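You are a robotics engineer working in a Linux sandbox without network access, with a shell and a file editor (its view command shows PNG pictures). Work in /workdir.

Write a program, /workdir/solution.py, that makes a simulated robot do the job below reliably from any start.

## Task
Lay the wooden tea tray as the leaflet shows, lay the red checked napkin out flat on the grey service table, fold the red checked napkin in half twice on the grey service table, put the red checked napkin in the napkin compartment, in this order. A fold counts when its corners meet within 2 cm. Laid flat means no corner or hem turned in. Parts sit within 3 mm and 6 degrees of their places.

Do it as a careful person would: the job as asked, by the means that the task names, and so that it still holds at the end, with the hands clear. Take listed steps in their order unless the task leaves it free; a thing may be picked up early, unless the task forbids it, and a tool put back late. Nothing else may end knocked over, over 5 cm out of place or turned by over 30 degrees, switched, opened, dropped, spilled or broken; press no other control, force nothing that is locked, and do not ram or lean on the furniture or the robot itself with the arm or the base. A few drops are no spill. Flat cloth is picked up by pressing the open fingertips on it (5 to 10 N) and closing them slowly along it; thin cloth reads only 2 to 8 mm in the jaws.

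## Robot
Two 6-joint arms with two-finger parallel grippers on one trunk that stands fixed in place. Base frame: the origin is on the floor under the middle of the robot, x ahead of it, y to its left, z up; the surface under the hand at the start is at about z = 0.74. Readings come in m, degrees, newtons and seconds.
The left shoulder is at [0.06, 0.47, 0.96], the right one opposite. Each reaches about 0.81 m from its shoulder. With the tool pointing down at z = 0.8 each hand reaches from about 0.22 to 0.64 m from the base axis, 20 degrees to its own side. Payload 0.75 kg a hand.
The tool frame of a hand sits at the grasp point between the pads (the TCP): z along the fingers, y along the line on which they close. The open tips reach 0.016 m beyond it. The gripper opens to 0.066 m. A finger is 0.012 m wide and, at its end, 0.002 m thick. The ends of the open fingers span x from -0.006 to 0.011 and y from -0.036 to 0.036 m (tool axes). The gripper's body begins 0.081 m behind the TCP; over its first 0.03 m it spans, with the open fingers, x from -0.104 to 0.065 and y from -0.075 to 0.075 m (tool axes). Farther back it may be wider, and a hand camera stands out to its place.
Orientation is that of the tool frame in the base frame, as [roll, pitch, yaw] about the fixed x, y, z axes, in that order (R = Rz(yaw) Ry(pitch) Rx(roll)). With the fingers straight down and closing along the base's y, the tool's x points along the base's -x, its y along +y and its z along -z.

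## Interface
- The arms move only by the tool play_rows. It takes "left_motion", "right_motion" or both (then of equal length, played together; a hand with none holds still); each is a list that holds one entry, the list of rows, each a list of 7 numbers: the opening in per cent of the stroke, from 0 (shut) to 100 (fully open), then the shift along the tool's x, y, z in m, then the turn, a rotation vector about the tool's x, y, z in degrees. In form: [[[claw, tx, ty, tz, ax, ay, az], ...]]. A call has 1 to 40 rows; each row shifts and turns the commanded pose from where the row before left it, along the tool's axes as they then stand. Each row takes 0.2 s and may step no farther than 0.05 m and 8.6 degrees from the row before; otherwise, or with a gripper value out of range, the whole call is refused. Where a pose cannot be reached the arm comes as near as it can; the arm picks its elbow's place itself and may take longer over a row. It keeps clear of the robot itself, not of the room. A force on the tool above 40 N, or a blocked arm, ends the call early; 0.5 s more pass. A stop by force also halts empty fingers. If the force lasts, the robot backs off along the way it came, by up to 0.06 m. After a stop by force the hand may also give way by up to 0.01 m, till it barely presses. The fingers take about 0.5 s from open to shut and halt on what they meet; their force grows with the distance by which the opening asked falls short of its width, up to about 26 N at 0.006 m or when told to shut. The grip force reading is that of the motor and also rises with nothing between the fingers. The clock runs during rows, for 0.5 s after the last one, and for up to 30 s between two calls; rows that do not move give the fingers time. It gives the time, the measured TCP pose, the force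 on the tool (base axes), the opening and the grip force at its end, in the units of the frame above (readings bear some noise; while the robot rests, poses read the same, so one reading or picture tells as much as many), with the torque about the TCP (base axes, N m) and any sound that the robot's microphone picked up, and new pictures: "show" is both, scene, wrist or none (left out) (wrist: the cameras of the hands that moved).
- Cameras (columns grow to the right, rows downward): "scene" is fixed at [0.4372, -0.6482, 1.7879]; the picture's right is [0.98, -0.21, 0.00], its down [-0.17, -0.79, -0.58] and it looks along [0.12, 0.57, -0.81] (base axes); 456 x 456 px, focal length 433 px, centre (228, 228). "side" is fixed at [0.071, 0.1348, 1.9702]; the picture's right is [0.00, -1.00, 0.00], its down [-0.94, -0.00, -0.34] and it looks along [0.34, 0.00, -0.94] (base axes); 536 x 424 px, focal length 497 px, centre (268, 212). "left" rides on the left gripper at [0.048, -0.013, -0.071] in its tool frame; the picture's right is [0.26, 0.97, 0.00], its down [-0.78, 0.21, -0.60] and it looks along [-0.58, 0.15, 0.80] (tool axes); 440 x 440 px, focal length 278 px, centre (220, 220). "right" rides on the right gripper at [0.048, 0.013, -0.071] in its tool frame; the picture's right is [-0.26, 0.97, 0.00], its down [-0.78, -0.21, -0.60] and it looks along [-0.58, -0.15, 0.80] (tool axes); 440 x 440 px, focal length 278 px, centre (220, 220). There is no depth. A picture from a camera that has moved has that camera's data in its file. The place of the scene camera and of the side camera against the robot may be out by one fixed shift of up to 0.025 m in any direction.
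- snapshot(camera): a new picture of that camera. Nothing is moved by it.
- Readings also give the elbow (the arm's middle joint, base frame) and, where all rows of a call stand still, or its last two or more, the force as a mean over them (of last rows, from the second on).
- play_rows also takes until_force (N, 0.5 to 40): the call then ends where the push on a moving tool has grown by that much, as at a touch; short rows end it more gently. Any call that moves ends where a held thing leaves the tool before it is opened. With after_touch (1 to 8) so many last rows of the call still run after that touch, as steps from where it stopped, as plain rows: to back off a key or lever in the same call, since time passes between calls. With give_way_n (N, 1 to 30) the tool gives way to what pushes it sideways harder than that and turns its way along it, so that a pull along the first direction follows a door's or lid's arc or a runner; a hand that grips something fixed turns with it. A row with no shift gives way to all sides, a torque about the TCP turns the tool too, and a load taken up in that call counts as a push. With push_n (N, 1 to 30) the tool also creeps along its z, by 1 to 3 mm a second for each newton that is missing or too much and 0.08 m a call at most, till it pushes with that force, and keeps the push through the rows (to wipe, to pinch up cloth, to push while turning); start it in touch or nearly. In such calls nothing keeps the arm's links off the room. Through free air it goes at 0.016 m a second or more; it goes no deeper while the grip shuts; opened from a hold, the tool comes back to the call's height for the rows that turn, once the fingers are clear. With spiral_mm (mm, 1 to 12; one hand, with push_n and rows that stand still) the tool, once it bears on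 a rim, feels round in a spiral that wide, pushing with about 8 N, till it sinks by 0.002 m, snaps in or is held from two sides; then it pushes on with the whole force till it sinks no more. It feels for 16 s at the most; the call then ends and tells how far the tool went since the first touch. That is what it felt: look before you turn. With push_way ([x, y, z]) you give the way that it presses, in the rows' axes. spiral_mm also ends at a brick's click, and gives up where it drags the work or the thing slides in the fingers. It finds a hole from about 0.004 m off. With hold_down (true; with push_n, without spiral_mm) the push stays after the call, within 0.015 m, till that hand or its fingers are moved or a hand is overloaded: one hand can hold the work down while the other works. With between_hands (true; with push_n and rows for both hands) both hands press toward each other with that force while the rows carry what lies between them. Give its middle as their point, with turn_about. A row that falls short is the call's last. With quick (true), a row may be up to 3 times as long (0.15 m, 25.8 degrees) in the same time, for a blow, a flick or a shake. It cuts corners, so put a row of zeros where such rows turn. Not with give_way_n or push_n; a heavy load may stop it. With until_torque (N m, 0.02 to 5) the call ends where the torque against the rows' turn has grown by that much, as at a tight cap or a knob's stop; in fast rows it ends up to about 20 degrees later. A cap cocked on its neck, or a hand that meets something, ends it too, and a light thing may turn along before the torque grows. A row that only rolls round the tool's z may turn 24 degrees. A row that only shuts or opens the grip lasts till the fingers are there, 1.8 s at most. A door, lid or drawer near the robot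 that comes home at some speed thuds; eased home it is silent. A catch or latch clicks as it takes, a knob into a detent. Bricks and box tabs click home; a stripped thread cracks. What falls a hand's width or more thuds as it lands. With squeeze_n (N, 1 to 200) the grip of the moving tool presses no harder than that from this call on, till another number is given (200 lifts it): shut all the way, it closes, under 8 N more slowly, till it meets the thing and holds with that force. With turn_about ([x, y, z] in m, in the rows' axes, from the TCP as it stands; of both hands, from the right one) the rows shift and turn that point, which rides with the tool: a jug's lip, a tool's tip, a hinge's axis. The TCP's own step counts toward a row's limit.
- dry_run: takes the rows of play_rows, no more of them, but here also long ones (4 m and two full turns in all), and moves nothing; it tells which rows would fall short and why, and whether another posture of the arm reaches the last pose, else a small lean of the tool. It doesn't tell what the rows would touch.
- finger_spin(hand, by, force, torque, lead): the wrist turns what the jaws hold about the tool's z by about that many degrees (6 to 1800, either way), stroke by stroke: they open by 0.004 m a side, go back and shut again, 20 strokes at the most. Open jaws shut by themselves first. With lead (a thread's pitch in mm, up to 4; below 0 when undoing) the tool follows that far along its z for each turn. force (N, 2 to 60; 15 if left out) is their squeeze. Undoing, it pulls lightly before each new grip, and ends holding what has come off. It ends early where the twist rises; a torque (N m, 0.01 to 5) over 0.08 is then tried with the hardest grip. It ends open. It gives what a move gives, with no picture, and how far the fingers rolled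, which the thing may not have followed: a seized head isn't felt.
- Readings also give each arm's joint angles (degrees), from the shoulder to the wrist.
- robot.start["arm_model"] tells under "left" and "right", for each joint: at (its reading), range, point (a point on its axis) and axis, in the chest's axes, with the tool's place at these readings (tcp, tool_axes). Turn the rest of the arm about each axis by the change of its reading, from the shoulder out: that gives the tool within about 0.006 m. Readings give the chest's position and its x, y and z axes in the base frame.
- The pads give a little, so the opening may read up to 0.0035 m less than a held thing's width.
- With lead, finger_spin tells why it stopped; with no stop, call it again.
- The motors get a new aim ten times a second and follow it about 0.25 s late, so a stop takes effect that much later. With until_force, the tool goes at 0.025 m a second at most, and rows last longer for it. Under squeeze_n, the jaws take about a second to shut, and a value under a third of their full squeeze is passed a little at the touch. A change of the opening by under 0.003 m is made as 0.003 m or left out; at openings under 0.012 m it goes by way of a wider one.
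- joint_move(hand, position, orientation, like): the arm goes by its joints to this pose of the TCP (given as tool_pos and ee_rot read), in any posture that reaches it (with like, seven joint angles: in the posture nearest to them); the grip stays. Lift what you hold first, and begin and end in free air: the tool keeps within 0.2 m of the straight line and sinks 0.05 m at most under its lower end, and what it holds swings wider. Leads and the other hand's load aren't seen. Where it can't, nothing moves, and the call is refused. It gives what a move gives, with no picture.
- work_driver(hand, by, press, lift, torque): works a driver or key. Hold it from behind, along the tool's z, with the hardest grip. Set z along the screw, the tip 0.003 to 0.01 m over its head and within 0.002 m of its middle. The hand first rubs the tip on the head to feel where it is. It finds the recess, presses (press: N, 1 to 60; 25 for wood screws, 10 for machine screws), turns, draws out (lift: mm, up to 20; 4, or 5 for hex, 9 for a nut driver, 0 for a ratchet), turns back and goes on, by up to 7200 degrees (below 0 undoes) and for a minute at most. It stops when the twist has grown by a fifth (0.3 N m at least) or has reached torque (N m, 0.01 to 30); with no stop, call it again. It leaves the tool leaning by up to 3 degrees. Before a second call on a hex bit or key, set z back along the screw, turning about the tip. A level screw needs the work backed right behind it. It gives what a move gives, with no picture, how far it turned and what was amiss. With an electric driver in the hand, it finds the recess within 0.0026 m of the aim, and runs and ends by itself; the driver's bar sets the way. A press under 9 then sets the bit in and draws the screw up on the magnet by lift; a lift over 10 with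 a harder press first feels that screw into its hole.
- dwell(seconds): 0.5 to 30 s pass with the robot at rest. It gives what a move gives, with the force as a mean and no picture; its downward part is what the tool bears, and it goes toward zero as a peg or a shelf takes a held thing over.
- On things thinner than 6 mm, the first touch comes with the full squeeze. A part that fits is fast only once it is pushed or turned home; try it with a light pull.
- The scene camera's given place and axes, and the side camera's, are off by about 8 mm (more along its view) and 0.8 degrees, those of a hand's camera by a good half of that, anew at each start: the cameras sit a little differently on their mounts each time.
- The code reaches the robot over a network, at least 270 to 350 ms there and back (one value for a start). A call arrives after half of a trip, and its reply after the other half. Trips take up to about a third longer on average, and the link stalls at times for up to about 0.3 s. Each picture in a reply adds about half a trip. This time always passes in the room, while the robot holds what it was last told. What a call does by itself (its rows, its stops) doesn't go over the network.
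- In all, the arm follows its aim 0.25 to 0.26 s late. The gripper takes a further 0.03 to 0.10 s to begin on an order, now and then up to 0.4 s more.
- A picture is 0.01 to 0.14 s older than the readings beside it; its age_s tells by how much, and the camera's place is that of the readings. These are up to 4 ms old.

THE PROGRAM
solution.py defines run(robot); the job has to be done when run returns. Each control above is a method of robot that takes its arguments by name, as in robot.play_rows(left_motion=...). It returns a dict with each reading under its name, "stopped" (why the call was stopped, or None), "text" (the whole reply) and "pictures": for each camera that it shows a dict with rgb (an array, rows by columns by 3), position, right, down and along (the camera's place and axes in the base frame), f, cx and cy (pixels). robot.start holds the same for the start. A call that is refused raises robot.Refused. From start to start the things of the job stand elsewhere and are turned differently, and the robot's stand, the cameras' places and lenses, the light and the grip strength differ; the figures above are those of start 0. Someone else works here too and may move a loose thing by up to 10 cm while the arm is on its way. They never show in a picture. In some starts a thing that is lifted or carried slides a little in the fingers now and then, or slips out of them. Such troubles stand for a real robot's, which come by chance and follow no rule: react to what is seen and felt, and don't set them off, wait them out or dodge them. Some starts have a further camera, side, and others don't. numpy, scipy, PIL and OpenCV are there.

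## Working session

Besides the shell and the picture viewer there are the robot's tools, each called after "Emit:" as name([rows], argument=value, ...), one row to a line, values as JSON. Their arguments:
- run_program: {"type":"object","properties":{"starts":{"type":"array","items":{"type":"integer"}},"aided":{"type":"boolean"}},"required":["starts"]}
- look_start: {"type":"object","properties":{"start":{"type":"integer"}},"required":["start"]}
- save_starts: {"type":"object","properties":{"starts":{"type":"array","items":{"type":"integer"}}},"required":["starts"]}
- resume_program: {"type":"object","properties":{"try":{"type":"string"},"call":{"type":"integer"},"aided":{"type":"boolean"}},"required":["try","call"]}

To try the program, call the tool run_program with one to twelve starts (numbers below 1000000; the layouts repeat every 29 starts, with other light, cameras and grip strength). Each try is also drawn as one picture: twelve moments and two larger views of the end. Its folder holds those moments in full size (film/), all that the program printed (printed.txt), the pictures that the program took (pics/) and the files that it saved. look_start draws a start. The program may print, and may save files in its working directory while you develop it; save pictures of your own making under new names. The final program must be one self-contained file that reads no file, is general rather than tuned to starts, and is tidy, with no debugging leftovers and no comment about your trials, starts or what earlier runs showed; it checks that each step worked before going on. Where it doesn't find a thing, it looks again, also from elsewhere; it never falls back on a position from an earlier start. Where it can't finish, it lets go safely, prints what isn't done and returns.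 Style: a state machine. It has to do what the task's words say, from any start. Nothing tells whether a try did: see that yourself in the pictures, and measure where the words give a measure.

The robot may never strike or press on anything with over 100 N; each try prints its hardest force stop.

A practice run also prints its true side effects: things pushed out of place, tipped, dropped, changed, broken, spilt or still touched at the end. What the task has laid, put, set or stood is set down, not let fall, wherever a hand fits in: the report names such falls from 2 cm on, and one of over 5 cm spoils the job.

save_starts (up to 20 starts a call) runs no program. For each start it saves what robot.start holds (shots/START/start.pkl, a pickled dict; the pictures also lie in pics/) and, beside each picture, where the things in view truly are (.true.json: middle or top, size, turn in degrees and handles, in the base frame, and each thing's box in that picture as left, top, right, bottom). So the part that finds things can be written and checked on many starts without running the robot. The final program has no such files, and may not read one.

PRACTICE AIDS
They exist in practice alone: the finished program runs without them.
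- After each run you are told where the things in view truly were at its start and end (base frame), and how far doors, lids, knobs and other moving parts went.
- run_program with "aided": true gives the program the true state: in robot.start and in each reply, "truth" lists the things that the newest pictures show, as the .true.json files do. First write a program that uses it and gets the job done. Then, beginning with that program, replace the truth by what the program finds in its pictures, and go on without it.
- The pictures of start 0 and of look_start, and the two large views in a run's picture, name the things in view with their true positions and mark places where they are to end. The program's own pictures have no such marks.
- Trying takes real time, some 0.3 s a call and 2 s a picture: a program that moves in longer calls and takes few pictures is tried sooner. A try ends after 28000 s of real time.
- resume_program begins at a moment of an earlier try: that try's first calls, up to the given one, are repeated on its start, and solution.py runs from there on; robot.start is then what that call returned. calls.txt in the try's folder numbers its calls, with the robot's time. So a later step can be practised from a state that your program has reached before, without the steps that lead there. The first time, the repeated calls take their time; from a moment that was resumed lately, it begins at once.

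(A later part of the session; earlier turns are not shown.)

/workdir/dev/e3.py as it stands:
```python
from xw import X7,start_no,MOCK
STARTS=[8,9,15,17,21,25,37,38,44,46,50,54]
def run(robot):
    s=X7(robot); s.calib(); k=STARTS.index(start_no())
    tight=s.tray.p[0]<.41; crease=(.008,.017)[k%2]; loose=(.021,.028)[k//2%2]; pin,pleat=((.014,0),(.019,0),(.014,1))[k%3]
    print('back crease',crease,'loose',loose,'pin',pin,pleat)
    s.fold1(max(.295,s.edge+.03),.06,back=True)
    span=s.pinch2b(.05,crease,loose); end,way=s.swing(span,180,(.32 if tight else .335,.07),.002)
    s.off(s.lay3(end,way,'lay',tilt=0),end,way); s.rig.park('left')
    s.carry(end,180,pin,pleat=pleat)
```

```bash
cd /workdir/dev; wc -l xn.py xo.py xr.py xs.py xu.py xv.py xw.py e3.py src/*.py; cat xn.py xo.py xr.py xs.py
```

```text
   123 xn.py
    69 xo.py
    83 xr.py
    51 xs.py
    79 xu.py
    84 xv.py
    55 xw.py
    10 e3.py
    99 src/a_base.py
   145 src/b_edges.py
    46 src/c_fingers.py
   197 src/d_arms.py
   113 src/e_tray.py
    92 src/f_napkin.py
   126 src/g_folding.py
   137 src/h_parts.py
   134 src/i_handling.py
   254 src/j_tea.py
   140 src/y_job.py
  2037 total
"""napkin experiments: lift and lay twice, then hang from the middle"""
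from lib import *
import os,sys,glob,pickle,re
np.set_printoptions(precision=3,suppress=True,linewidth=200)
MOCK=os.getcwd()=='/tmp/mock'
def start_no():
    m=re.search(r'start(\d+)',os.getcwd()); return int(m.group(1)) if m else int(sys.argv[1])
SPH=np.array([[0,y,-.095,.024] for y in(-.052,-.026,0,.026,.052)]+[[-.045,0,-.105,.025],[-.078,0,-.1,.03],[.048,0,-.078,.022],[0,0,-.135,.035],[0,0,-.17,.03],[0,0,-.2,.035],[0,.025,-.055,.022],[0,-.025,-.055,.022],[0,0,-.02,.02]])
def balls(h,P):
    j=joints_of(h,P); el=SHOULDERS[h]+UPPER_ARM*(spin(j[0])@turn([0,-j[1],0]))[:,0]; w=P([0,0,-.2])
    return np.r_[P(SPH[:,:3]),w+np.linspace(.15,1,7)[:,None]*(el-w)],np.r_[SPH[:,3],[.035]*7]
def clearance(K):
    (a,ra),(b,rb)=balls('left',K['left']),balls('right',K['right']); return (np.linalg.norm(a[:,None]-b,axis=2)-ra[:,None]-rb).min()
def plat(P):
    c,r=hand_balls(P,0.0); d=np.hypot(np.maximum(c[:,0]-PLATFORM_FRONT,0),np.maximum(c[:,2]-PLATFORM_TOP,0)); return (d-r).min()
def fine(h,P): return within_reach(h,P) and joints_of(h,P)[2]>33 and joints_of(h,P)[4]>22 and plat(P)>.010
def tilted(h,point,R):
    ax=np.cross(unit(level(point-SHOULDERS[h])),UP)
    for t in sorted(range(-60,61),key=abs):
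        Q=turn(ax*t)@R; P=Pose(point-Q@TIP,Q)
        if within_reach(h,P): return P
    print('  NO TILT',h,point); return Pose(point-R@TIP,R)
def mm(v): return ','.join(str(int(round(x*1000))) for x in v)
class X:
    def __init__(s,robot): s.r=robot; s.rig=Rig(robot)
    def calib(s):
        for f in sorted(glob.glob(f'/workdir/runs/*_start{start_no()}/log.pkl'))[::-1]:
            try: n=[e['notes'] for e in pickle.load(open(f,'rb')) if isinstance(e,dict) and 'cal' in e.get('notes',{})][-1]
            except Exception: continue
            for h in HANDS: a=s.rig[h]; a.offsets,a.shift,p,R=n['cal'][h]; a.mount=Pose(p,R)
            s.tray=Pose(*n['tray']); s.r.note(cal=n['cal'],tray=n['tray']); break
        else: raise Trouble('no calibration')
        s.edge=s.tray.p[0]-.208
    def N(s): return s.r.truth['red checked napkin']
    def C(s): return np.array(s.N()['own_corners'])
    def say(s,tag,u=None,cam='scene'):
        s.r.tag=tag
        if cam: s.r.snapshot(camera=cam)
        C=s.C(); d=np.linalg.norm(C[:,None]-C,axis=2); R=spin(90-u if u is not None else 0); P=C@R.T
        print('%-9s 0-3 %-7s 1-2 %-7s'%(tag,mm((P[0]-P[3])[:2]),mm((P[1]-P[2])[:2])),*(['2-3 %-7s max %d'%(mm((P[2]-P[3])[:2]),round(d.max()*1000))] if d[0,1]<.2 else []),'z',mm(C[:,2]-.74),'top',round(s.N()['top_z']*1000-740),'open',s.N()['lies_open'],'w',*[round(s.rig[h].opening*1e4) for h in HANDS],'t%.0f'%s.r.last['time'])
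    def run(s,K,tag,**kw):
        s.r.tag=tag; st=s.rig.follow({h:[k[h] for k in K] for h in K[0]},**kw); c=min(map(clearance,K)) if len(K[0])>1 else 1
        t=[l for l in s.r.log[-1]['text'].split('\n') if 'short by' in l]
        if st or c<.011 or t: print('  !',tag,round(c*1000),(st or '')[:80],[x[:10]+x[55:120] for x in t])
    def see(s,tag,c,sep=.36,z=.25):
        s.run([Span(np.array([*c,0]),90,sep,(0,0)).poses(z)],tag,opening=FULL_OPENING,rest=1,show=True,step=.04); V=list(s.rig.views.values())
        return None if MOCK else Cloth(V,np.array([*c,0]))
    def edges(s,span,w):
        if MOCK: return {h:(span.end(h)+.01*span.outward(h),.016) for h in HANDS}
        return look_at_edges(s.rig,span,w)
    def grab(s,span,w,push=6):
        rig=s.rig; G={h:span.upright(h) for h in HANDS}
        pressed=press_down(rig,G,w,push); land={h:rig[h].pose(toe(G[h].R))-span.end(h) for h in HANDS}; gather(rig,HANDS,pressed); R=spin(90-span.bearing)
        new=span.through(*[rig[h].pose(toe(G[h].R)) for h in HANDS])
        s.run([new.poses(.03)],s.r.tag,opening=0,step=.008,rest=1)
        print('  grab land',*[mm(R@land[h]) for h in HANDS],'shut',*[mm((R@(new.end(h)-span.end(h)))[:2]) for h in HANDS],'w',*[round(rig[h].opening*1e4) for h in HANDS],'len',round(new.length*1000))
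        if min(rig[h].opening for h in HANDS)<.0007: raise Trouble('no pinch')
        return new
    def rolled(s,span,h,z,want):
        P=span.upright(h,z); ax=heading(span.bearing)
        for r in sorted(range(-60,61),key=lambda r:abs(r-want)):
            Q=P.turned(turn(r*ax),span.end(h,z))
            if within_reach(h,Q): return Q
        print('  NOREACH',h,span.centre,z); return P
    def lay(s,end,way,prof,roll=0,tag='lay'):
        sg=np.sign(np.cross(heading(end.bearing),-UP)@-way)
        K=[{h:s.rolled(replace(end,centre=end.centre-d*way),h,z,sg*roll*min(1,i)) for h in HANDS} for i,(d,z) in enumerate(prof)]
        s.run([{h:K[0][h].raised(.012) for h in HANDS},K[0]],tag,step=.025,rest=1)
        if tag.endswith('!'): s.say('hang',end.bearing)
        s.run(K[1:],tag,step=.02,rest=1); return K[-1]
    def relift(s,end,way,back=.10):
        s.run([replace(end,centre=end.centre-f*back*way).poses(z) for f,z in((.3,.08),(1,.175))],'relift',step=.03)
    def release(s,P,way):
        s.rig.grip(P,.022,1); s.run([{h:P[h].shifted(a*way+u*UP) for h in P} for a,u in((.012,.006),(.03,.025),(.02,.13))],s.r.tag,step=.015)
    def fold1(s,shift,prof,x=.455,y=.06):
        s.see('start',(.42,.05)); C=s.C()[[1,2,0,3]]
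        span=Span(None,0,0,(8,8)).through(C[2:].mean(0),C[:2].mean(0)); span.length-=.03; span.centre=span.centre-shift*heading(span.bearing-90)
        s.r.tag='pinch'; E=s.edges(span,.045); span=s.grab(span.through(*[E[h][0]-.012*span.outward(h) for h in HANDS]),.045)
        end=replace(span,centre=np.array([x,y,0]),bearing=90,leans=(10,20)); way=heading(0)
        s.run([replace(span,leans=(12,18)).poses(.17)],'F1 up',step=.025)
        s.release(s.lay(end,way,prof,tag='F1'),way); cl=s.see('F1 done',(x-.06,y)); s.say('F1 done'); return cl
    def leaning(s,span):
        for a,b in sorted(product(range(-20,21,2),range(8,45,2)),key=lambda l:(l[0]-4)**2+l[1]**2):
            t=replace(span,leans=(a,b)); K=[{h:t.upright(h,z) for h in HANDS} for z in(0,.055)]
            if all(fine(h,k[h]) for k in K for h in HANDS) and clearance(K[0])>.014: return t
        print('  NOLEANS'); return replace(span,leans=(-9,32))
    def fold2(s,w,far,lays,push=6,heel=.5):
        C=s.C() if not MOCK else np.array([[.295,.22,.74],[.295,-.10,.74],[.295,-.10,.74],[.295,.22,.74]])
        A,B=C[[0,3]].mean(0) if norm(C[0]-C[3])<.014 else C[0]-[0,.002,0],C[[1,2]].mean(0); e=unit(np.cross(level(A-B),UP)); mid=(A+B)/2
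        span=s.leaning(Span(None,0,0,(0,20),(True,False)).through(mid+.15*e,mid+.0*e))
        s.run([{'left':span.pose('left',.16).shifted(np.array([.02,.08,0])),'right':span.pose('right',.16).shifted(np.array([0,-.06,0]))}],'pinch2',opening=w,step=.04)
        E=s.edges(span,w); strip=E['right'][1]
        span=s.leaning(span.through(E['left'][0]-far*e,E['right'][0]+np.clip(heel*strip,.005,.009)*e))
        print('  F2 near',mm([(E['right'][0]-mid)@e]),'strip',mm([strip]),'far',mm([(E['left'][0]-mid)@e]),'leans',span.leans,'b %.1f'%span.bearing)
        span=s.grab(span,w,push); way=heading(180); end=replace(span,centre=np.array([max(.28,s.edge+.025),-.012,0]),bearing=90)
        top=end.centre-.24*way
        s.run([span.poses(.18)]+[replace(span,centre=span.centre+f*(level(top-span.centre)),bearing=span.bearing+f*(90-span.bearing)).poses(.18) for f in(.25,.5,.75)],'F2 up',step=.025)
        for k,(prof,roll,tension) in enumerate(lays):
            if k: s.relift(end,way)
            P=s.lay(replace(end,length=end.length+tension),way,prof,roll,'F2'+'!'*(k==0)); s.say('F2 lay%d'%k)
        s.release(P,way); s.run([{'left':P['left'].shifted(np.array([0,.12,.2])),'right':P['right'].shifted(np.array([0,-.05,.2]))}],'F2 off',step=.04)
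        cl=s.see('F2 done',(end.centre[0]+.1,0),.32,.2); s.say('F2 done'); return cl
    def middle(s,cl):
        if MOCK: return np.array([.28,.065,.74]),heading(-45)
        c=cl.corners[np.argmax((cl.corners-s.C().mean(0))@unit(level(cl.centre-s.C().mean(0))))]; return c,unit(level(s.C().mean(0)-c))
    def take(s,cl,mode):
        rig=s.rig; h='right'; tip,n=s.middle(cl); s.r.tag='take'
        if mode=='scoop':
            pin,w,drop=.035,.049,.003; inner=at_height(tip+pin*n,TABLE_Z+.002); f=min((bearing(n)+90,bearing(n)-90),key=lambda a:abs(wrap(a-60)))
            make=lambda l:standing_on(inner-w/2*n,facing(f,l)).turned(turn(-np.degrees(drop/w)*np.cross(UP,n)),inner)
        else:
            pin,w=.022,.044; f=min((bearing(n),bearing(n)+180),key=lambda a:abs(wrap(a-70))); make=lambda l:standing_on(at_height(tip+pin*n,TABLE_Z+.002),facing(f,l))
        l=next((l for l in range(6,45) if all(fine(h,P) for P in(make(l),make(l).raised(.04),make(l).shifted(.03*n)))),30); G=make(l)
        rig.travel(h,G.raised(.04),opening=w,rest=1,show=True); pressed=press_down(rig,{h:G},w,7); gather(rig,[h],pressed,n if mode=='scoop' else None); w0=rig[h].opening
        p=at_height(rig[h].pose(TIP),TABLE_Z); R=facing(f,l); reach=norm(level(s.C().mean(0)-p)) if not MOCK else .2
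        s.run([{h:tilted(h,p+.03*UP,R)}],'take',opening=0,step=.01,rest=1,show=True); print('  take',mode,'lean',l,'w',round(w0*1e4),round(rig[h].opening*1e4),'reach',round(reach*1000))
        if rig[h].opening<.0007: raise Trouble('no hold')
        s.run([{h:tilted(h,p+d*n+z*UP,R)} for d,z in((.03,.11),(.09,.18),(.15,.225))],'hoist',step=.03,rest=1); return n,R,pin
    def hang_lay(s,held,middle,b,travel,tag):
        n,R,pin=held; h='right'; way=heading(b); R=spin(wrap(b-bearing(n),180))@R; E=at_height(middle-pin*way,TABLE_Z); L=.228-pin; up=middle[2]-TABLE_Z
        K=[{h:tilted(h,E-d*way+(z+up)*UP,R)} for d,z in((travel,L+.035),(travel,L+.008),(travel-.04,L-.008),(.65*L,.75*L),(.38*L,.51*L),(.15*L,.24*L),(0,.016))]
        s.run(K[:1],tag,step=.03,rest=2); s.say('hang',b+90); s.run(K[1:],tag,step=.02,rest=1); s.say(tag+' low',b+90)
        s.rig.grip([h],.022,2); s.run([{h:K[-1][h].shifted(pin*a*way+z*UP)} for a,z in((.7,.022),(.7,.12))],tag,step=.012)
"""napkin experiments: second fold laid toward the tray, carried by the spine"""
from xn import *
Y=np.array([0,1.,0]); EX=np.array([1.,0,0])
class X2(X):
    def close(s,G,pressed,to,shift={}):
        rig=s.rig; rows={}
        for h in G:
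            widths=np.r_[np.linspace(rig[h].claw,max(to[h],.0125),8 if rig[h].claw>.03 else 3),2*[max(to[h],.004)]]; d=rig[h].pose.R.T@shift.get(h,0*UP)
            rows[h]=[[100*b/FULL_OPENING*(b>.01),*d*(a-b)/2,0,0,0] for a,b in zip(widths,widths[1:])]; rig[h].direction[1]=-1
        return rig.play(rows,**pressed)
    def land(s,G,w,push,across,tol=.0025):
        rig=s.rig; A=dict(G); log=[]
        for k in range(2):
            pressed=press_down(rig,A,w,push); err={h:(rig[h].pose(toe(G[h].R))-G[h](toe(G[h].R)))@across for h in G}; log.append(mm(err.values()))
            if max(map(abs,err.values()))<tol or k: break
            A={h:A[h].shifted(-.7*err[h]*across) for h in G}; rig.follow({h:[rig[h].pose.raised(.014)] for h in G},step=.01)
        return pressed,log
    def fold1(s,left,comb,x,y):
        rig=s.rig; s.see('start',(.42,.05)); C=s.C()[[1,2,0,3]]; w=.045
        span=Span(None,0,0,(left[1],8)).through(C[2:].mean(0),C[:2].mean(0)); span.length-=.03
        s.r.tag='pinch'; E=s.edges(span,w); span=span.through(E['left'][0]-left[0]*span.outward('left'),E['right'][0]-.012*span.outward('right'))
        G={h:span.upright(h) for h in HANDS}; pressed,log=s.land(G,w,6,heading(span.bearing-90)); s.close(G,pressed,dict(left=0,right=0))
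        span=span.through(*[rig[h].pose(toe(G[h].R)) for h in HANDS]); s.run([span.poses(.03)],'pinch',opening=0,step=.008,rest=1)
        print('  F1 land',*log,'w',*[round(rig[h].opening*1e4) for h in HANDS])
        if min(rig[h].opening for h in HANDS)<.0007: raise Trouble('no pinch')
        end=replace(span,centre=np.array([x,y,0]),bearing=90,leans=(left[1]+2,20)); way=EX
        s.run([replace(span,leans=(left[1]+4,18)).poses(.17)],'F1 up',step=.025)
        P=s.lay(end,way,((.26,.165),(.21,.145),(.16,.128),(.10,.09),(.04,.037),(0,.012)),tag='F1'); s.say('F1 low')
        if comb: rig.grip(P,.022,1); s.run([{h:P[h].shifted(a*way+u*UP) for h in P} for a,u in((.004,-.004),(comb,-.004),(comb+.006,.02),(.02,.13))],'F1',step=.008)
        else: s.release(P,way)
        cl=s.see('F1 done',(x-.06,y)); s.say('F1 done'); return cl
    def fold2(s,w,far,deeper,lays,aim=-.001,push=6):
        rig=s.rig; C=s.C() if not MOCK else np.array([[.295,.22,.74],[.295,-.10,.74],[.295,-.10,.74],[.295,.22,.74]])
        A,B=C[[0,3]].mean(0) if norm(C[0]-C[3])<.014 else C[0]-[0,.002,0],C[[1,2]].mean(0); n=unit(level(A-B)); e=np.cross(n,UP); mid=(A+B)/2+aim*n
        span=s.leaning(Span(None,0,0,(0,20),(True,False)).through(mid+.15*e-.001*n,mid+.0*e))
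        s.run([{'left':span.pose('left',.16).shifted(np.array([.02,.08,0])),'right':span.pose('right',.16).shifted(np.array([0,-.06,0]))}],'pinch2',opening=w,step=.04)
        E=s.edges(span,w); strip=E['right'][1]; heel=E['right'][0]+np.clip(.45*strip,.005,.009)*e; deeper=deeper and deeper+strip-(heel-E['right'][0])@e
        span=s.leaning(span.through(E['left'][0]-far*e,heel+deeper*e)); first=span.through(span.end('left'),heel)
        G={h:first.upright(h) for h in HANDS}; pressed,log=s.land(G,w,push,n); s.r.snapshot(camera='right'); s.r.snapshot(camera='left')
        s.close(G,pressed,dict(left=0,right=.014 if deeper else 0))
        if deeper:
            h='right'; s.r.snapshot(camera=h); P=rig[h].pose; T=Pose(at_height(P.p+deeper*e,G[h].p[2]),G[h].R)
            rig.go(h,Pose(at_height(P.p,G[h].p[2]+.006),G[h].R),T.raised(.006),T.raised(-.003),opening=.019,step=.006,rest=1); rig.grip([h],.019,2,**pressed); s.r.snapshot(camera=h); s.close([h],pressed,{h:0})
        new=span.through(*[rig[h].pose(toe(G[h].R)) for h in HANDS]); off=[mm([(new.end(h)-span.end(h))@n,(new.end(h)-span.end(h))@e]) for h in HANDS]; span=new
        s.run([span.poses(.03)],'pinch2',opening=0,step=.008,rest=1)
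        print('  F2 strip',mm([strip]),'leans',span.leans,'land',*log,'shut',*off,'w',*[round(rig[h].opening*1e4) for h in HANDS],'len',mm([span.length]))
        if min(rig[h].opening for h in HANDS)<.0007: raise Trouble('no pinch')
        way=-Y; end=replace(span,centre=np.array([span.centre[0],-.015,0]),bearing=0)
        s.run([span.poses(.18)],'F2 up',step=.025); prof=((.215,.158),(.17,.138),(.13,.118),(.085,.08),(.035,.035),(0,.012))
        for k,(roll,drift) in enumerate(lays):
            if k: s.relift(end,way)
            K=[{h:s.rolled(replace(end,centre=end.centre-d*(way+drift*EX)),h,z,roll*(h=='right')) for h in HANDS} for d,z in prof]
            s.run([{h:K[0][h].raised(.012) for h in HANDS},K[0]],'F2',step=.025,rest=1)
            if k==0: s.say('hang',180)
            s.run(K[1:],'F2',step=.02,rest=1); s.say('F2 lay%d'%k,180)
        P=K[-1]; s.release(P,way); s.run([{'left':P['left'].shifted(np.array([0,.2,.2])),'right':P['right'].shifted(np.array([0,-.1,.2]))}],'F2 off',step=.04)
        cl=s.see('F2 done',(end.centre[0],.06),.32,.2); s.say('F2 done',180); return cl
    def carry(s,cl,pin,drop=.002,push=7,z=.045,out=.009):
        rig=s.rig; h='right'; s.r.tag='take'; box=s.tray(COMPARTMENT)
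        n=heading(cl.yaw+90) if not MOCK else Y; c=cl.centre if not MOCK else np.array([.37,.06,.74]); edge=c-n*(cl.edge(c,-n,.015)[0] if not MOCK else .08); f=bearing(n)-90
        w=pin+out; inner=at_height(edge+pin*n,TABLE_Z+.003); make=lambda l:standing_on(inner-w/2*n,facing(f,l)).turned(turn(-np.degrees(drop/w)*np.cross(UP,n)),inner)
        l=next((l for l in range(0,45,2) if all(fine(h,P) for P in(make(l),make(l).raised(.04),make(l).shifted(.02*n)))),30); G=make(l)
        rig.travel(h,G.raised(.05),opening=w,rest=1,show=True); pressed,log=s.land({h:G},w,push,n,1); s.r.snapshot(camera=h); s.close([h],pressed,{h:0},{h:n}); w0=rig[h].opening; s.say('C shut',180)
        p=at_height(rig[h].pose(TIP),TABLE_Z); R=facing(f,l); R0=facing(0,l); one=lambda q,z,R=R0:{h:tilted(h,at_height(q,TABLE_Z+z),R)}
        s.run([one(p-.008*n,.03,R)],'take',opening=0,step=.008,rest=1,show=True); print('  take lean',l,log,'w',round(w0*1e4),round(rig[h].opening*1e4)); s.say('C lift',180)
        if rig[h].opening<.0007: raise Trouble('no hold')
        E=box-(.088-pin)*Y; s.run([one(box+.17*Y,z),one(box+.07*Y,z),one(box-.02*Y,z-.005),one(E,.018)],'carry',step=.02,rest=1); s.say('C low',180)
        P=one(E,.018)[h]; rig.grip([h],.022,2); s.run([{h:P.shifted(-pin*.7*Y).raised(u)} for u in(.022,.12)],'carry',step=.012)
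        s.r.tag='C done'; rig.travel(h,viewpoint(rig[h],box,.28,0,0),opening=FULL_OPENING,rest=1,show=True); rig.park(h); s.say('C done',180); print('  in box',mm((s.N()['centre']-box)[:2]))
"""napkin experiments: pinches aimed by the middle stripe"""
from xo import *
def stripe_at(view,point,inward,band,z=TABLE_Z+.002):
    """offset of the nearest pale stripe's middle, to the left of `inward`"""
    left=np.cross(UP,inward); a=np.arange(-.024,.0241,.00025); b=np.linspace(*band,9)[:,None,None]
    px=view.project(at_height(point,z)+a[:,None]*left+b*inward); rgb=np.log(view.rgb.astype(np.float32)+4)
    pale=sample(rgb[...,1]-rgb[...,0],px); ok=sample(view.clear,px)>.99
    prof=np.where(ok.any(0),(pale*ok).sum(0)/np.maximum(ok.sum(0),1),np.median(pale))
    k=np.r_[-np.ones(16),np.ones(32),-np.ones(16)]/32; sc=np.convolve(np.pad(prof,32,'edge'),k,'same')[32:-32]; i=20+np.argmax(sc[20:-20])
    return a[i],sc[i]
class X3(X2):
    def aim(s,span,w,bands,sides):
        """per hand: outer edge point on the material midline, strip"""
        E=s.edges(span,w); out={}
        for h in HANDS:
            p,strip=E[h]; inw=-span.outward(h); lo,hi=bands[h]; extra=strip if sides[h][1] else 0
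            d,q=(0,1) if MOCK else stripe_at(s.rig.views[h] if h in s.rig.views else s.rig.look(h),p,inw,(lo+extra,hi+extra))
            out[h]=p+d*np.cross(UP,inw)+.004*sides[h][0],strip,q
        return out
    def seen(s,h,G,inw,band,side):
        if MOCK: return 0
        p=s.rig[h].pose(toe(G.R)); d,q=stripe_at(s.rig.look(h),p,inw,band); return -(d*np.cross(UP,inw)+.004*side)@side
    def fold1(s,x,y,w=.045,shift=0):
        rig=s.rig; C=s.C()[[1,2,0,3]]
        span=Span(None,0,0,(0,8)).through(C[2:].mean(0),C[:2].mean(0)); span.length-=.03; near=heading(span.bearing+90)
        s.run([span.poses(.2)],'pinch',opening=w,step=.045)
        E=s.aim(span,w,dict(left=(.01,.018),right=(.004,.016)),{h:(near,0) for h in HANDS})
        geo=[mm([(E[h][0]-span.end(h))@near]) for h in HANDS]
        span=span.through(E['left'][0]-.006*span.outward('left')+shift*near,E['right'][0]-.012*span.outward('right')+shift*near)
        G={h:span.upright(h) for h in HANDS}; pressed,log=s.land(G,w,6,near); off=[s.seen(h,G[h],-span.outward(h),b,near) for h,b in zip(HANDS,((.004,.012),(-.008,.004)))]
        s.close(G,pressed,dict(left=0,right=0))
        span=span.through(*[rig[h].pose(toe(G[h].R)) for h in HANDS]); s.run([span.poses(.03)],'pinch',opening=0,step=.01)
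        print('  F1 geo',*geo,'land',*log,'seen',mm(off),'w',*[round(rig[h].opening*1e4) for h in HANDS])
        if min(rig[h].opening for h in HANDS)<.0007: raise Trouble('no pinch')
        end=replace(span,centre=np.array([x,y,0]),bearing=90,leans=(2,20)); way=EX
        s.run([replace(span,leans=(4,18)).poses(.17)],'F1 up',step=.025)
        P=s.lay(end,way,((.26,.165),(.21,.145),(.16,.128),(.10,.09),(.04,.037),(0,.012)),tag='F1')
        s.release(P,way); s.say('F1 done')
    def fold2(s,w,far,heel,head,end_at,rolls,push=6,bias=(0,0)):
        rig=s.rig; C=s.C() if not MOCK else np.array([[.295,.22,.74],[.295,-.10,.74],[.295,-.10,.74],[.295,.22,.74]])
        A,B=C[[0,3]].mean(0),C[[1,2]].mean(0); n=unit(level(A-B)); e=np.cross(n,UP); mid=(A+B)/2
        span=s.leaning(Span(None,0,0,(0,20),(True,False)).through(mid+.15*e,mid+.0*e))
        s.run([{'left':span.pose('left',.16).shifted(np.array([.02,.08,0])),'right':span.pose('right',.16).shifted(np.array([0,-.06,0]))}],'pinch2',opening=w[0],step=.04)
        E=s.aim(span,w[0],dict(left=(.012,.026),right=(.011,.02)),dict(left=(n,0),right=(n,1))); strip=E['right'][1]
        geo=[mm([(E[h][0]-mid)@n]) for h in HANDS]
        span=s.leaning(span.through(E['left'][0]-far*e+bias[0]*n,E['right'][0]+(strip+heel)*e+bias[1]*n))
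        G={h:span.upright(h) for h in HANDS}; pressed,log=s.land(G,w[0],push,n,.002)
        off=[s.seen('left',G['left'],-e,(.006,.02),n),s.seen('right',G['right'],e,(.011-heel,.02-heel),n)]; along=[(rig[h].pose(toe(G[h].R))-span.end(h))@e for h in HANDS]
        s.close(G,pressed,dict(left=0,right=0)); s.r.snapshot(camera='right')
        new=span.through(*[rig[h].pose(toe(G[h].R)) for h in HANDS]); sh=[(new.end(h)-span.end(h))@n for h in HANDS]; span=new
        s.run([span.poses(.03)],'pinch2',opening=0,step=.01,show=True)
        print('  F2 strip',mm([strip]),'leans',span.leans,'geo',*geo,'land',*log,'seen',mm(off),'along',mm(along),'shut',mm(sh),'w',*[round(rig[h].opening*1e4) for h in HANDS])
        if min(rig[h].opening for h in HANDS)<.0007: raise Trouble('no pinch')
        way=heading(head); end=replace(span,centre=np.array([*end_at,0]),bearing=head-90); prof=((.215,.158),(.17,.138),(.13,.118),(.085,.08),(.035,.035),(0,.012))
        top=end.centre-.215*way
        s.run([span.poses(.18)]+[replace(span,centre=span.centre+f*(level(top-span.centre)),bearing=span.bearing+f*(end.bearing-span.bearing)).poses(.18) for f in(.25,.5,.75)],'F2 up',step=.025)
        for k,roll in enumerate(rolls):
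            if k: s.relift(end,way)
            P=s.lay(end,way,prof,roll,'F2'+'!'*(k==0)); s.say('F2 lay%d'%k,end.bearing)
        s.release(P,way); s.run([{'left':PARKED['left'],'right':viewpoint(rig['right'],at_height(end.centre-.07*way,TABLE_Z),.22,0,0)}],'F2 off',step=.045,opening=FULL_OPENING,rest=1,show=True)
        s.say('F2 done',end.bearing); return end,head
    def carry(s,cl,head,pin,drop=.002,push=7,z=.045,out=.009,trail=.11):
        rig=s.rig; h='right'; s.r.tag='take'; box=s.tray(COMPARTMENT)
        n=-heading(head); c=at_height(cl.centre+.07*n,TABLE_Z); f=wrap(head+90)
        try: reach=Cloth([rig.views[h]],c,.16,TABLE_Z+.006).edge(c,-n,.015)[0]
        except Trouble: reach=.075; print('  spine hidden')
        edge=c-n*reach; print('  spine',mm([reach]))
        w=pin+out; inner=at_height(edge+pin*n,TABLE_Z+.003); make=lambda l:standing_on(inner-w/2*n,facing(f,l)).turned(turn(-np.degrees(drop/w)*np.cross(UP,n)),inner)
        l=next((l for l in sorted(range(-44,45,2),key=abs) if all(fine(h,P) for P in(make(l),make(l).raised(.04),make(l).shifted(.02*n)))),None)
        if l is None: raise Trouble('no reach for take')
        G=make(l); rig.travel(h,G.raised(.05),opening=w,rest=1,show=True); pressed,log=s.land({h:G},w,push,n,1); s.close([h],pressed,{h:0},{h:n}); w0=rig[h].opening; s.say('C shut',head-90)
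        p=at_height(rig[h].pose(TIP),TABLE_Z); one=lambda q,z,t,l=0:{h:tilted(h,at_height(q,TABLE_Z+z),facing(t+90,l))}
        s.run([one(p-.008*n,.03,head,l)],'take',opening=0,step=.008,rest=1); print('  take lean',l,log,'w',round(w0*1e4),round(rig[h].opening*1e4)); s.say('C lift',head-90)
        if rig[h].opening<.0007: raise Trouble('no hold')
        E=box-(.088-pin)*Y; p=p-.008*n; K=[]; t=head; l0=l
        for q,zz in((box+.19*Y,z),(box+.07*Y,z),(box-.02*Y,z-.005),(E,.018)):
            m=int(norm(level(q-p))/.02)+1; d=level(q-p)/m; z0=K and zl or .03
            for i in range(m):
                t+=np.degrees(np.sin(np.radians(bearing(d)-t))*norm(d)/trail); p=p+d; l*=.8; zl=z0+(zz-z0)*(i+1)/m; K.append(one(p,zl,t,l))
            if len(K)==m: first=m
        s.run(K[:first],'carry',step=.025); s.say('C turn',t-90); s.run(K[first:],'carry',step=.025,rest=1); s.say('C low',180)
        P=K[-1][h]; rig.grip([h],.022,2); s.run([{h:P.shifted(-pin*.7*Y).raised(u)} for u in(.022,.12)],'carry',step=.012)
        s.r.tag='C done'; rig.travel(h,viewpoint(rig[h],box,.28,0,0),opening=FULL_OPENING,rest=1,show=True); s.say('C done',180); print('  in box',mm((s.N()['centre']-box)[:2]),'t %.0f'%t)
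"""napkin experiments: near-hand roll, carry by the open edge"""
from xr import *
def bez(a,ta,b,tb,n=40):
    d=norm(level(b-a))/3; t=np.linspace(0,1,n)[:,None]; P=[a,a+d*heading(ta),b-d*heading(tb),b]
    return (1-t)**3*P[0]+3*t*(1-t)**2*P[1]+3*t*t*(1-t)*P[2]+t**3*P[3],unit((1-t)**2*(P[1]-P[0])+2*t*(1-t)*(P[2]-P[1])+t*t*(P[3]-P[2]))
class X4(X3):
    def say(s,tag,u=None,cam='scene'):
        s.r.tag=tag
        if cam: s.r.snapshot(camera=cam)
        C=s.C()
        if norm(C[0]-C[1])>.2 and tag.startswith('F1'): return X3.say(s,tag,u,None)
        P=C@spin(90-(u if u is not None else 90)).T; d=np.linalg.norm(C[:,None]-C,axis=2)
        print('%-9s 0-3 %-7s 1-2 %-7s 2-3 %-7s max %d'%(tag,mm((P[0]-P[3])[:2]),mm((P[1]-P[2])[:2]),mm((P[2]-P[3])[:2]),round(d.max()*1000)),'Z',mm(C[:,2]-.74),'top',round(s.N()['top_z']*1000-740),'w',*[round(s.rig[h].opening*1e4) for h in HANDS if s.rig[h].opening<.02])
    def rolled(s,span,h,z,want):
        P=span.upright(h,z); ax=heading(span.bearing)
        for r in sorted(range(-60,61),key=lambda r:abs(r-want)):
            Q=P.turned(turn(r*ax),span.end(h,z))
            if within_reach(h,Q) and plat(Q)>.014 and abs(joints_of(h,Q)[5])<150 and joints_of(h,Q)[4]>24: return Q
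        print('  NOREACH',h,span.centre,z); return X3.rolled(s,span,h,z,want)
    def lay(s,end,way,prof,roll=(0,0),tag='lay'):
        sg=np.sign(np.cross(heading(end.bearing),-UP)@-way)
        K=[{h:s.rolled(replace(end,centre=end.centre-d*way),h,z,sg*r*min(1,i/3)) for h,r in zip(HANDS,roll)} for i,(d,z) in enumerate(prof)]
        s.run([{h:K[0][h].raised(.012) for h in HANDS},K[0]],tag,step=.025,rest=1)
        if tag.endswith('!'): s.say('hang',end.bearing); print('  rolls',*[[round(np.degrees(np.arcsin(k[h].R[2,1]))) for k in K] for h in HANDS])
        s.run(K[1:],tag,step=.02,rest=1); return K[-1]
    def carry2(s,end,head,c,pin,drop=.002,push=7,z=.045,out=.009,trail=.10):
        rig=s.rig; h='right'; s.r.tag='take'; box=s.tray(COMPARTMENT)
        C=s.C(); v=-heading(head); n=heading(head-90); f=wrap(head+180)
        p0=at_height(C.mean(0)-c*v,TABLE_Z) if not MOCK else end.centre+(.16-c)*v-.08*n+TABLE_Z*UP
        w=pin+out
        def make(edge,l):
            inner=at_height(edge+pin*n,TABLE_Z+.003); return standing_on(inner-w/2*n,facing(f,l)).turned(turn(-np.degrees(drop/w)*np.cross(UP,n)),inner)
        l=next((l for l in range(6,45,2) if all(fine(h,P) for P in(make(p0,l),make(p0,l).raised(.055),make(p0,l).shifted(.02*n)))),None)
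        if l is None: raise Trouble('no reach for take')
        rig.travel(h,make(p0,l).raised(.055),opening=FULL_OPENING,rest=1,show=True)
        try: reach=Cloth([rig.views[h]],p0,.12,TABLE_Z+.003).edge(p0,-n,.012)[0]
        except Trouble: reach=.005; print('  edge hidden')
        edge=p0-reach*n; G=make(edge,l); rig.go(h,G.raised(.03),opening=w)
        pressed,log=s.land({h:G},w,push,n,1); s.r.snapshot(camera=h); s.close([h],pressed,{h:0},{h:n}); w0=rig[h].opening; s.say('C shut',head-90,h)
        p=at_height(rig[h].pose(TIP),TABLE_Z); one=lambda q,z,t,l=0:{h:tilted(h,at_height(q,TABLE_Z+z),facing(t,l))}
        s.run([one(p-.008*n,.03,f,l)],'take',opening=0,step=.008,rest=1); print('  take lean',l,'reach',mm([reach]),log,'w',round(w0*1e4),round(rig[h].opening*1e4)); s.say('C lift',head-90)
        if rig[h].opening<.0007: raise Trouble('no hold')
        phi=np.degrees(np.arctan2(.08-c,.08-pin/2)); t0=head+90+phi; t1=270+phi*.65; p=p-.008*n
        E=at_height(box+spin(t1-phi-270)@np.array([.08-c-.005,-(.09-pin)-.008,0]),TABLE_Z)
        B,T=bez(p-trail*heading(t0),t0,E-trail*heading(t1),t1,16); Q=B+trail*T; K=[]
        for i,(q,t) in enumerate(zip(Q,T)):
            left=norm(level(E-q)); zz=min(.03+.008*i,z,.018+left*.35); K.append(one(q,zz,f+wrap(bearing(t)-t0),l*(.5+.5*.8**i)))
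        k=int(np.argmax(Q[:,1]<box[1]+.15))
        s.run(K[1:k+1],'carry',step=.025); s.say('C turn',head-90+wrap(bearing(T[k])-t0)); s.run(K[k+1:],'carry',step=.025,rest=1); u=t1-phi-180; s.say('C low',u)
        P=K[-1][h]; rig.grip([h],.022,2); s.run([{h:P.shifted(-pin*.7*heading(u)).raised(a)} for a in(.022,.12)],'carry',step=.012)
        s.r.tag='C done'; rig.travel(h,viewpoint(rig[h],box,.28,0,0),opening=FULL_OPENING,rest=1,show=True); s.say('C done',u); print('  in box',mm((s.N()['centre']-box)[:2]))
```

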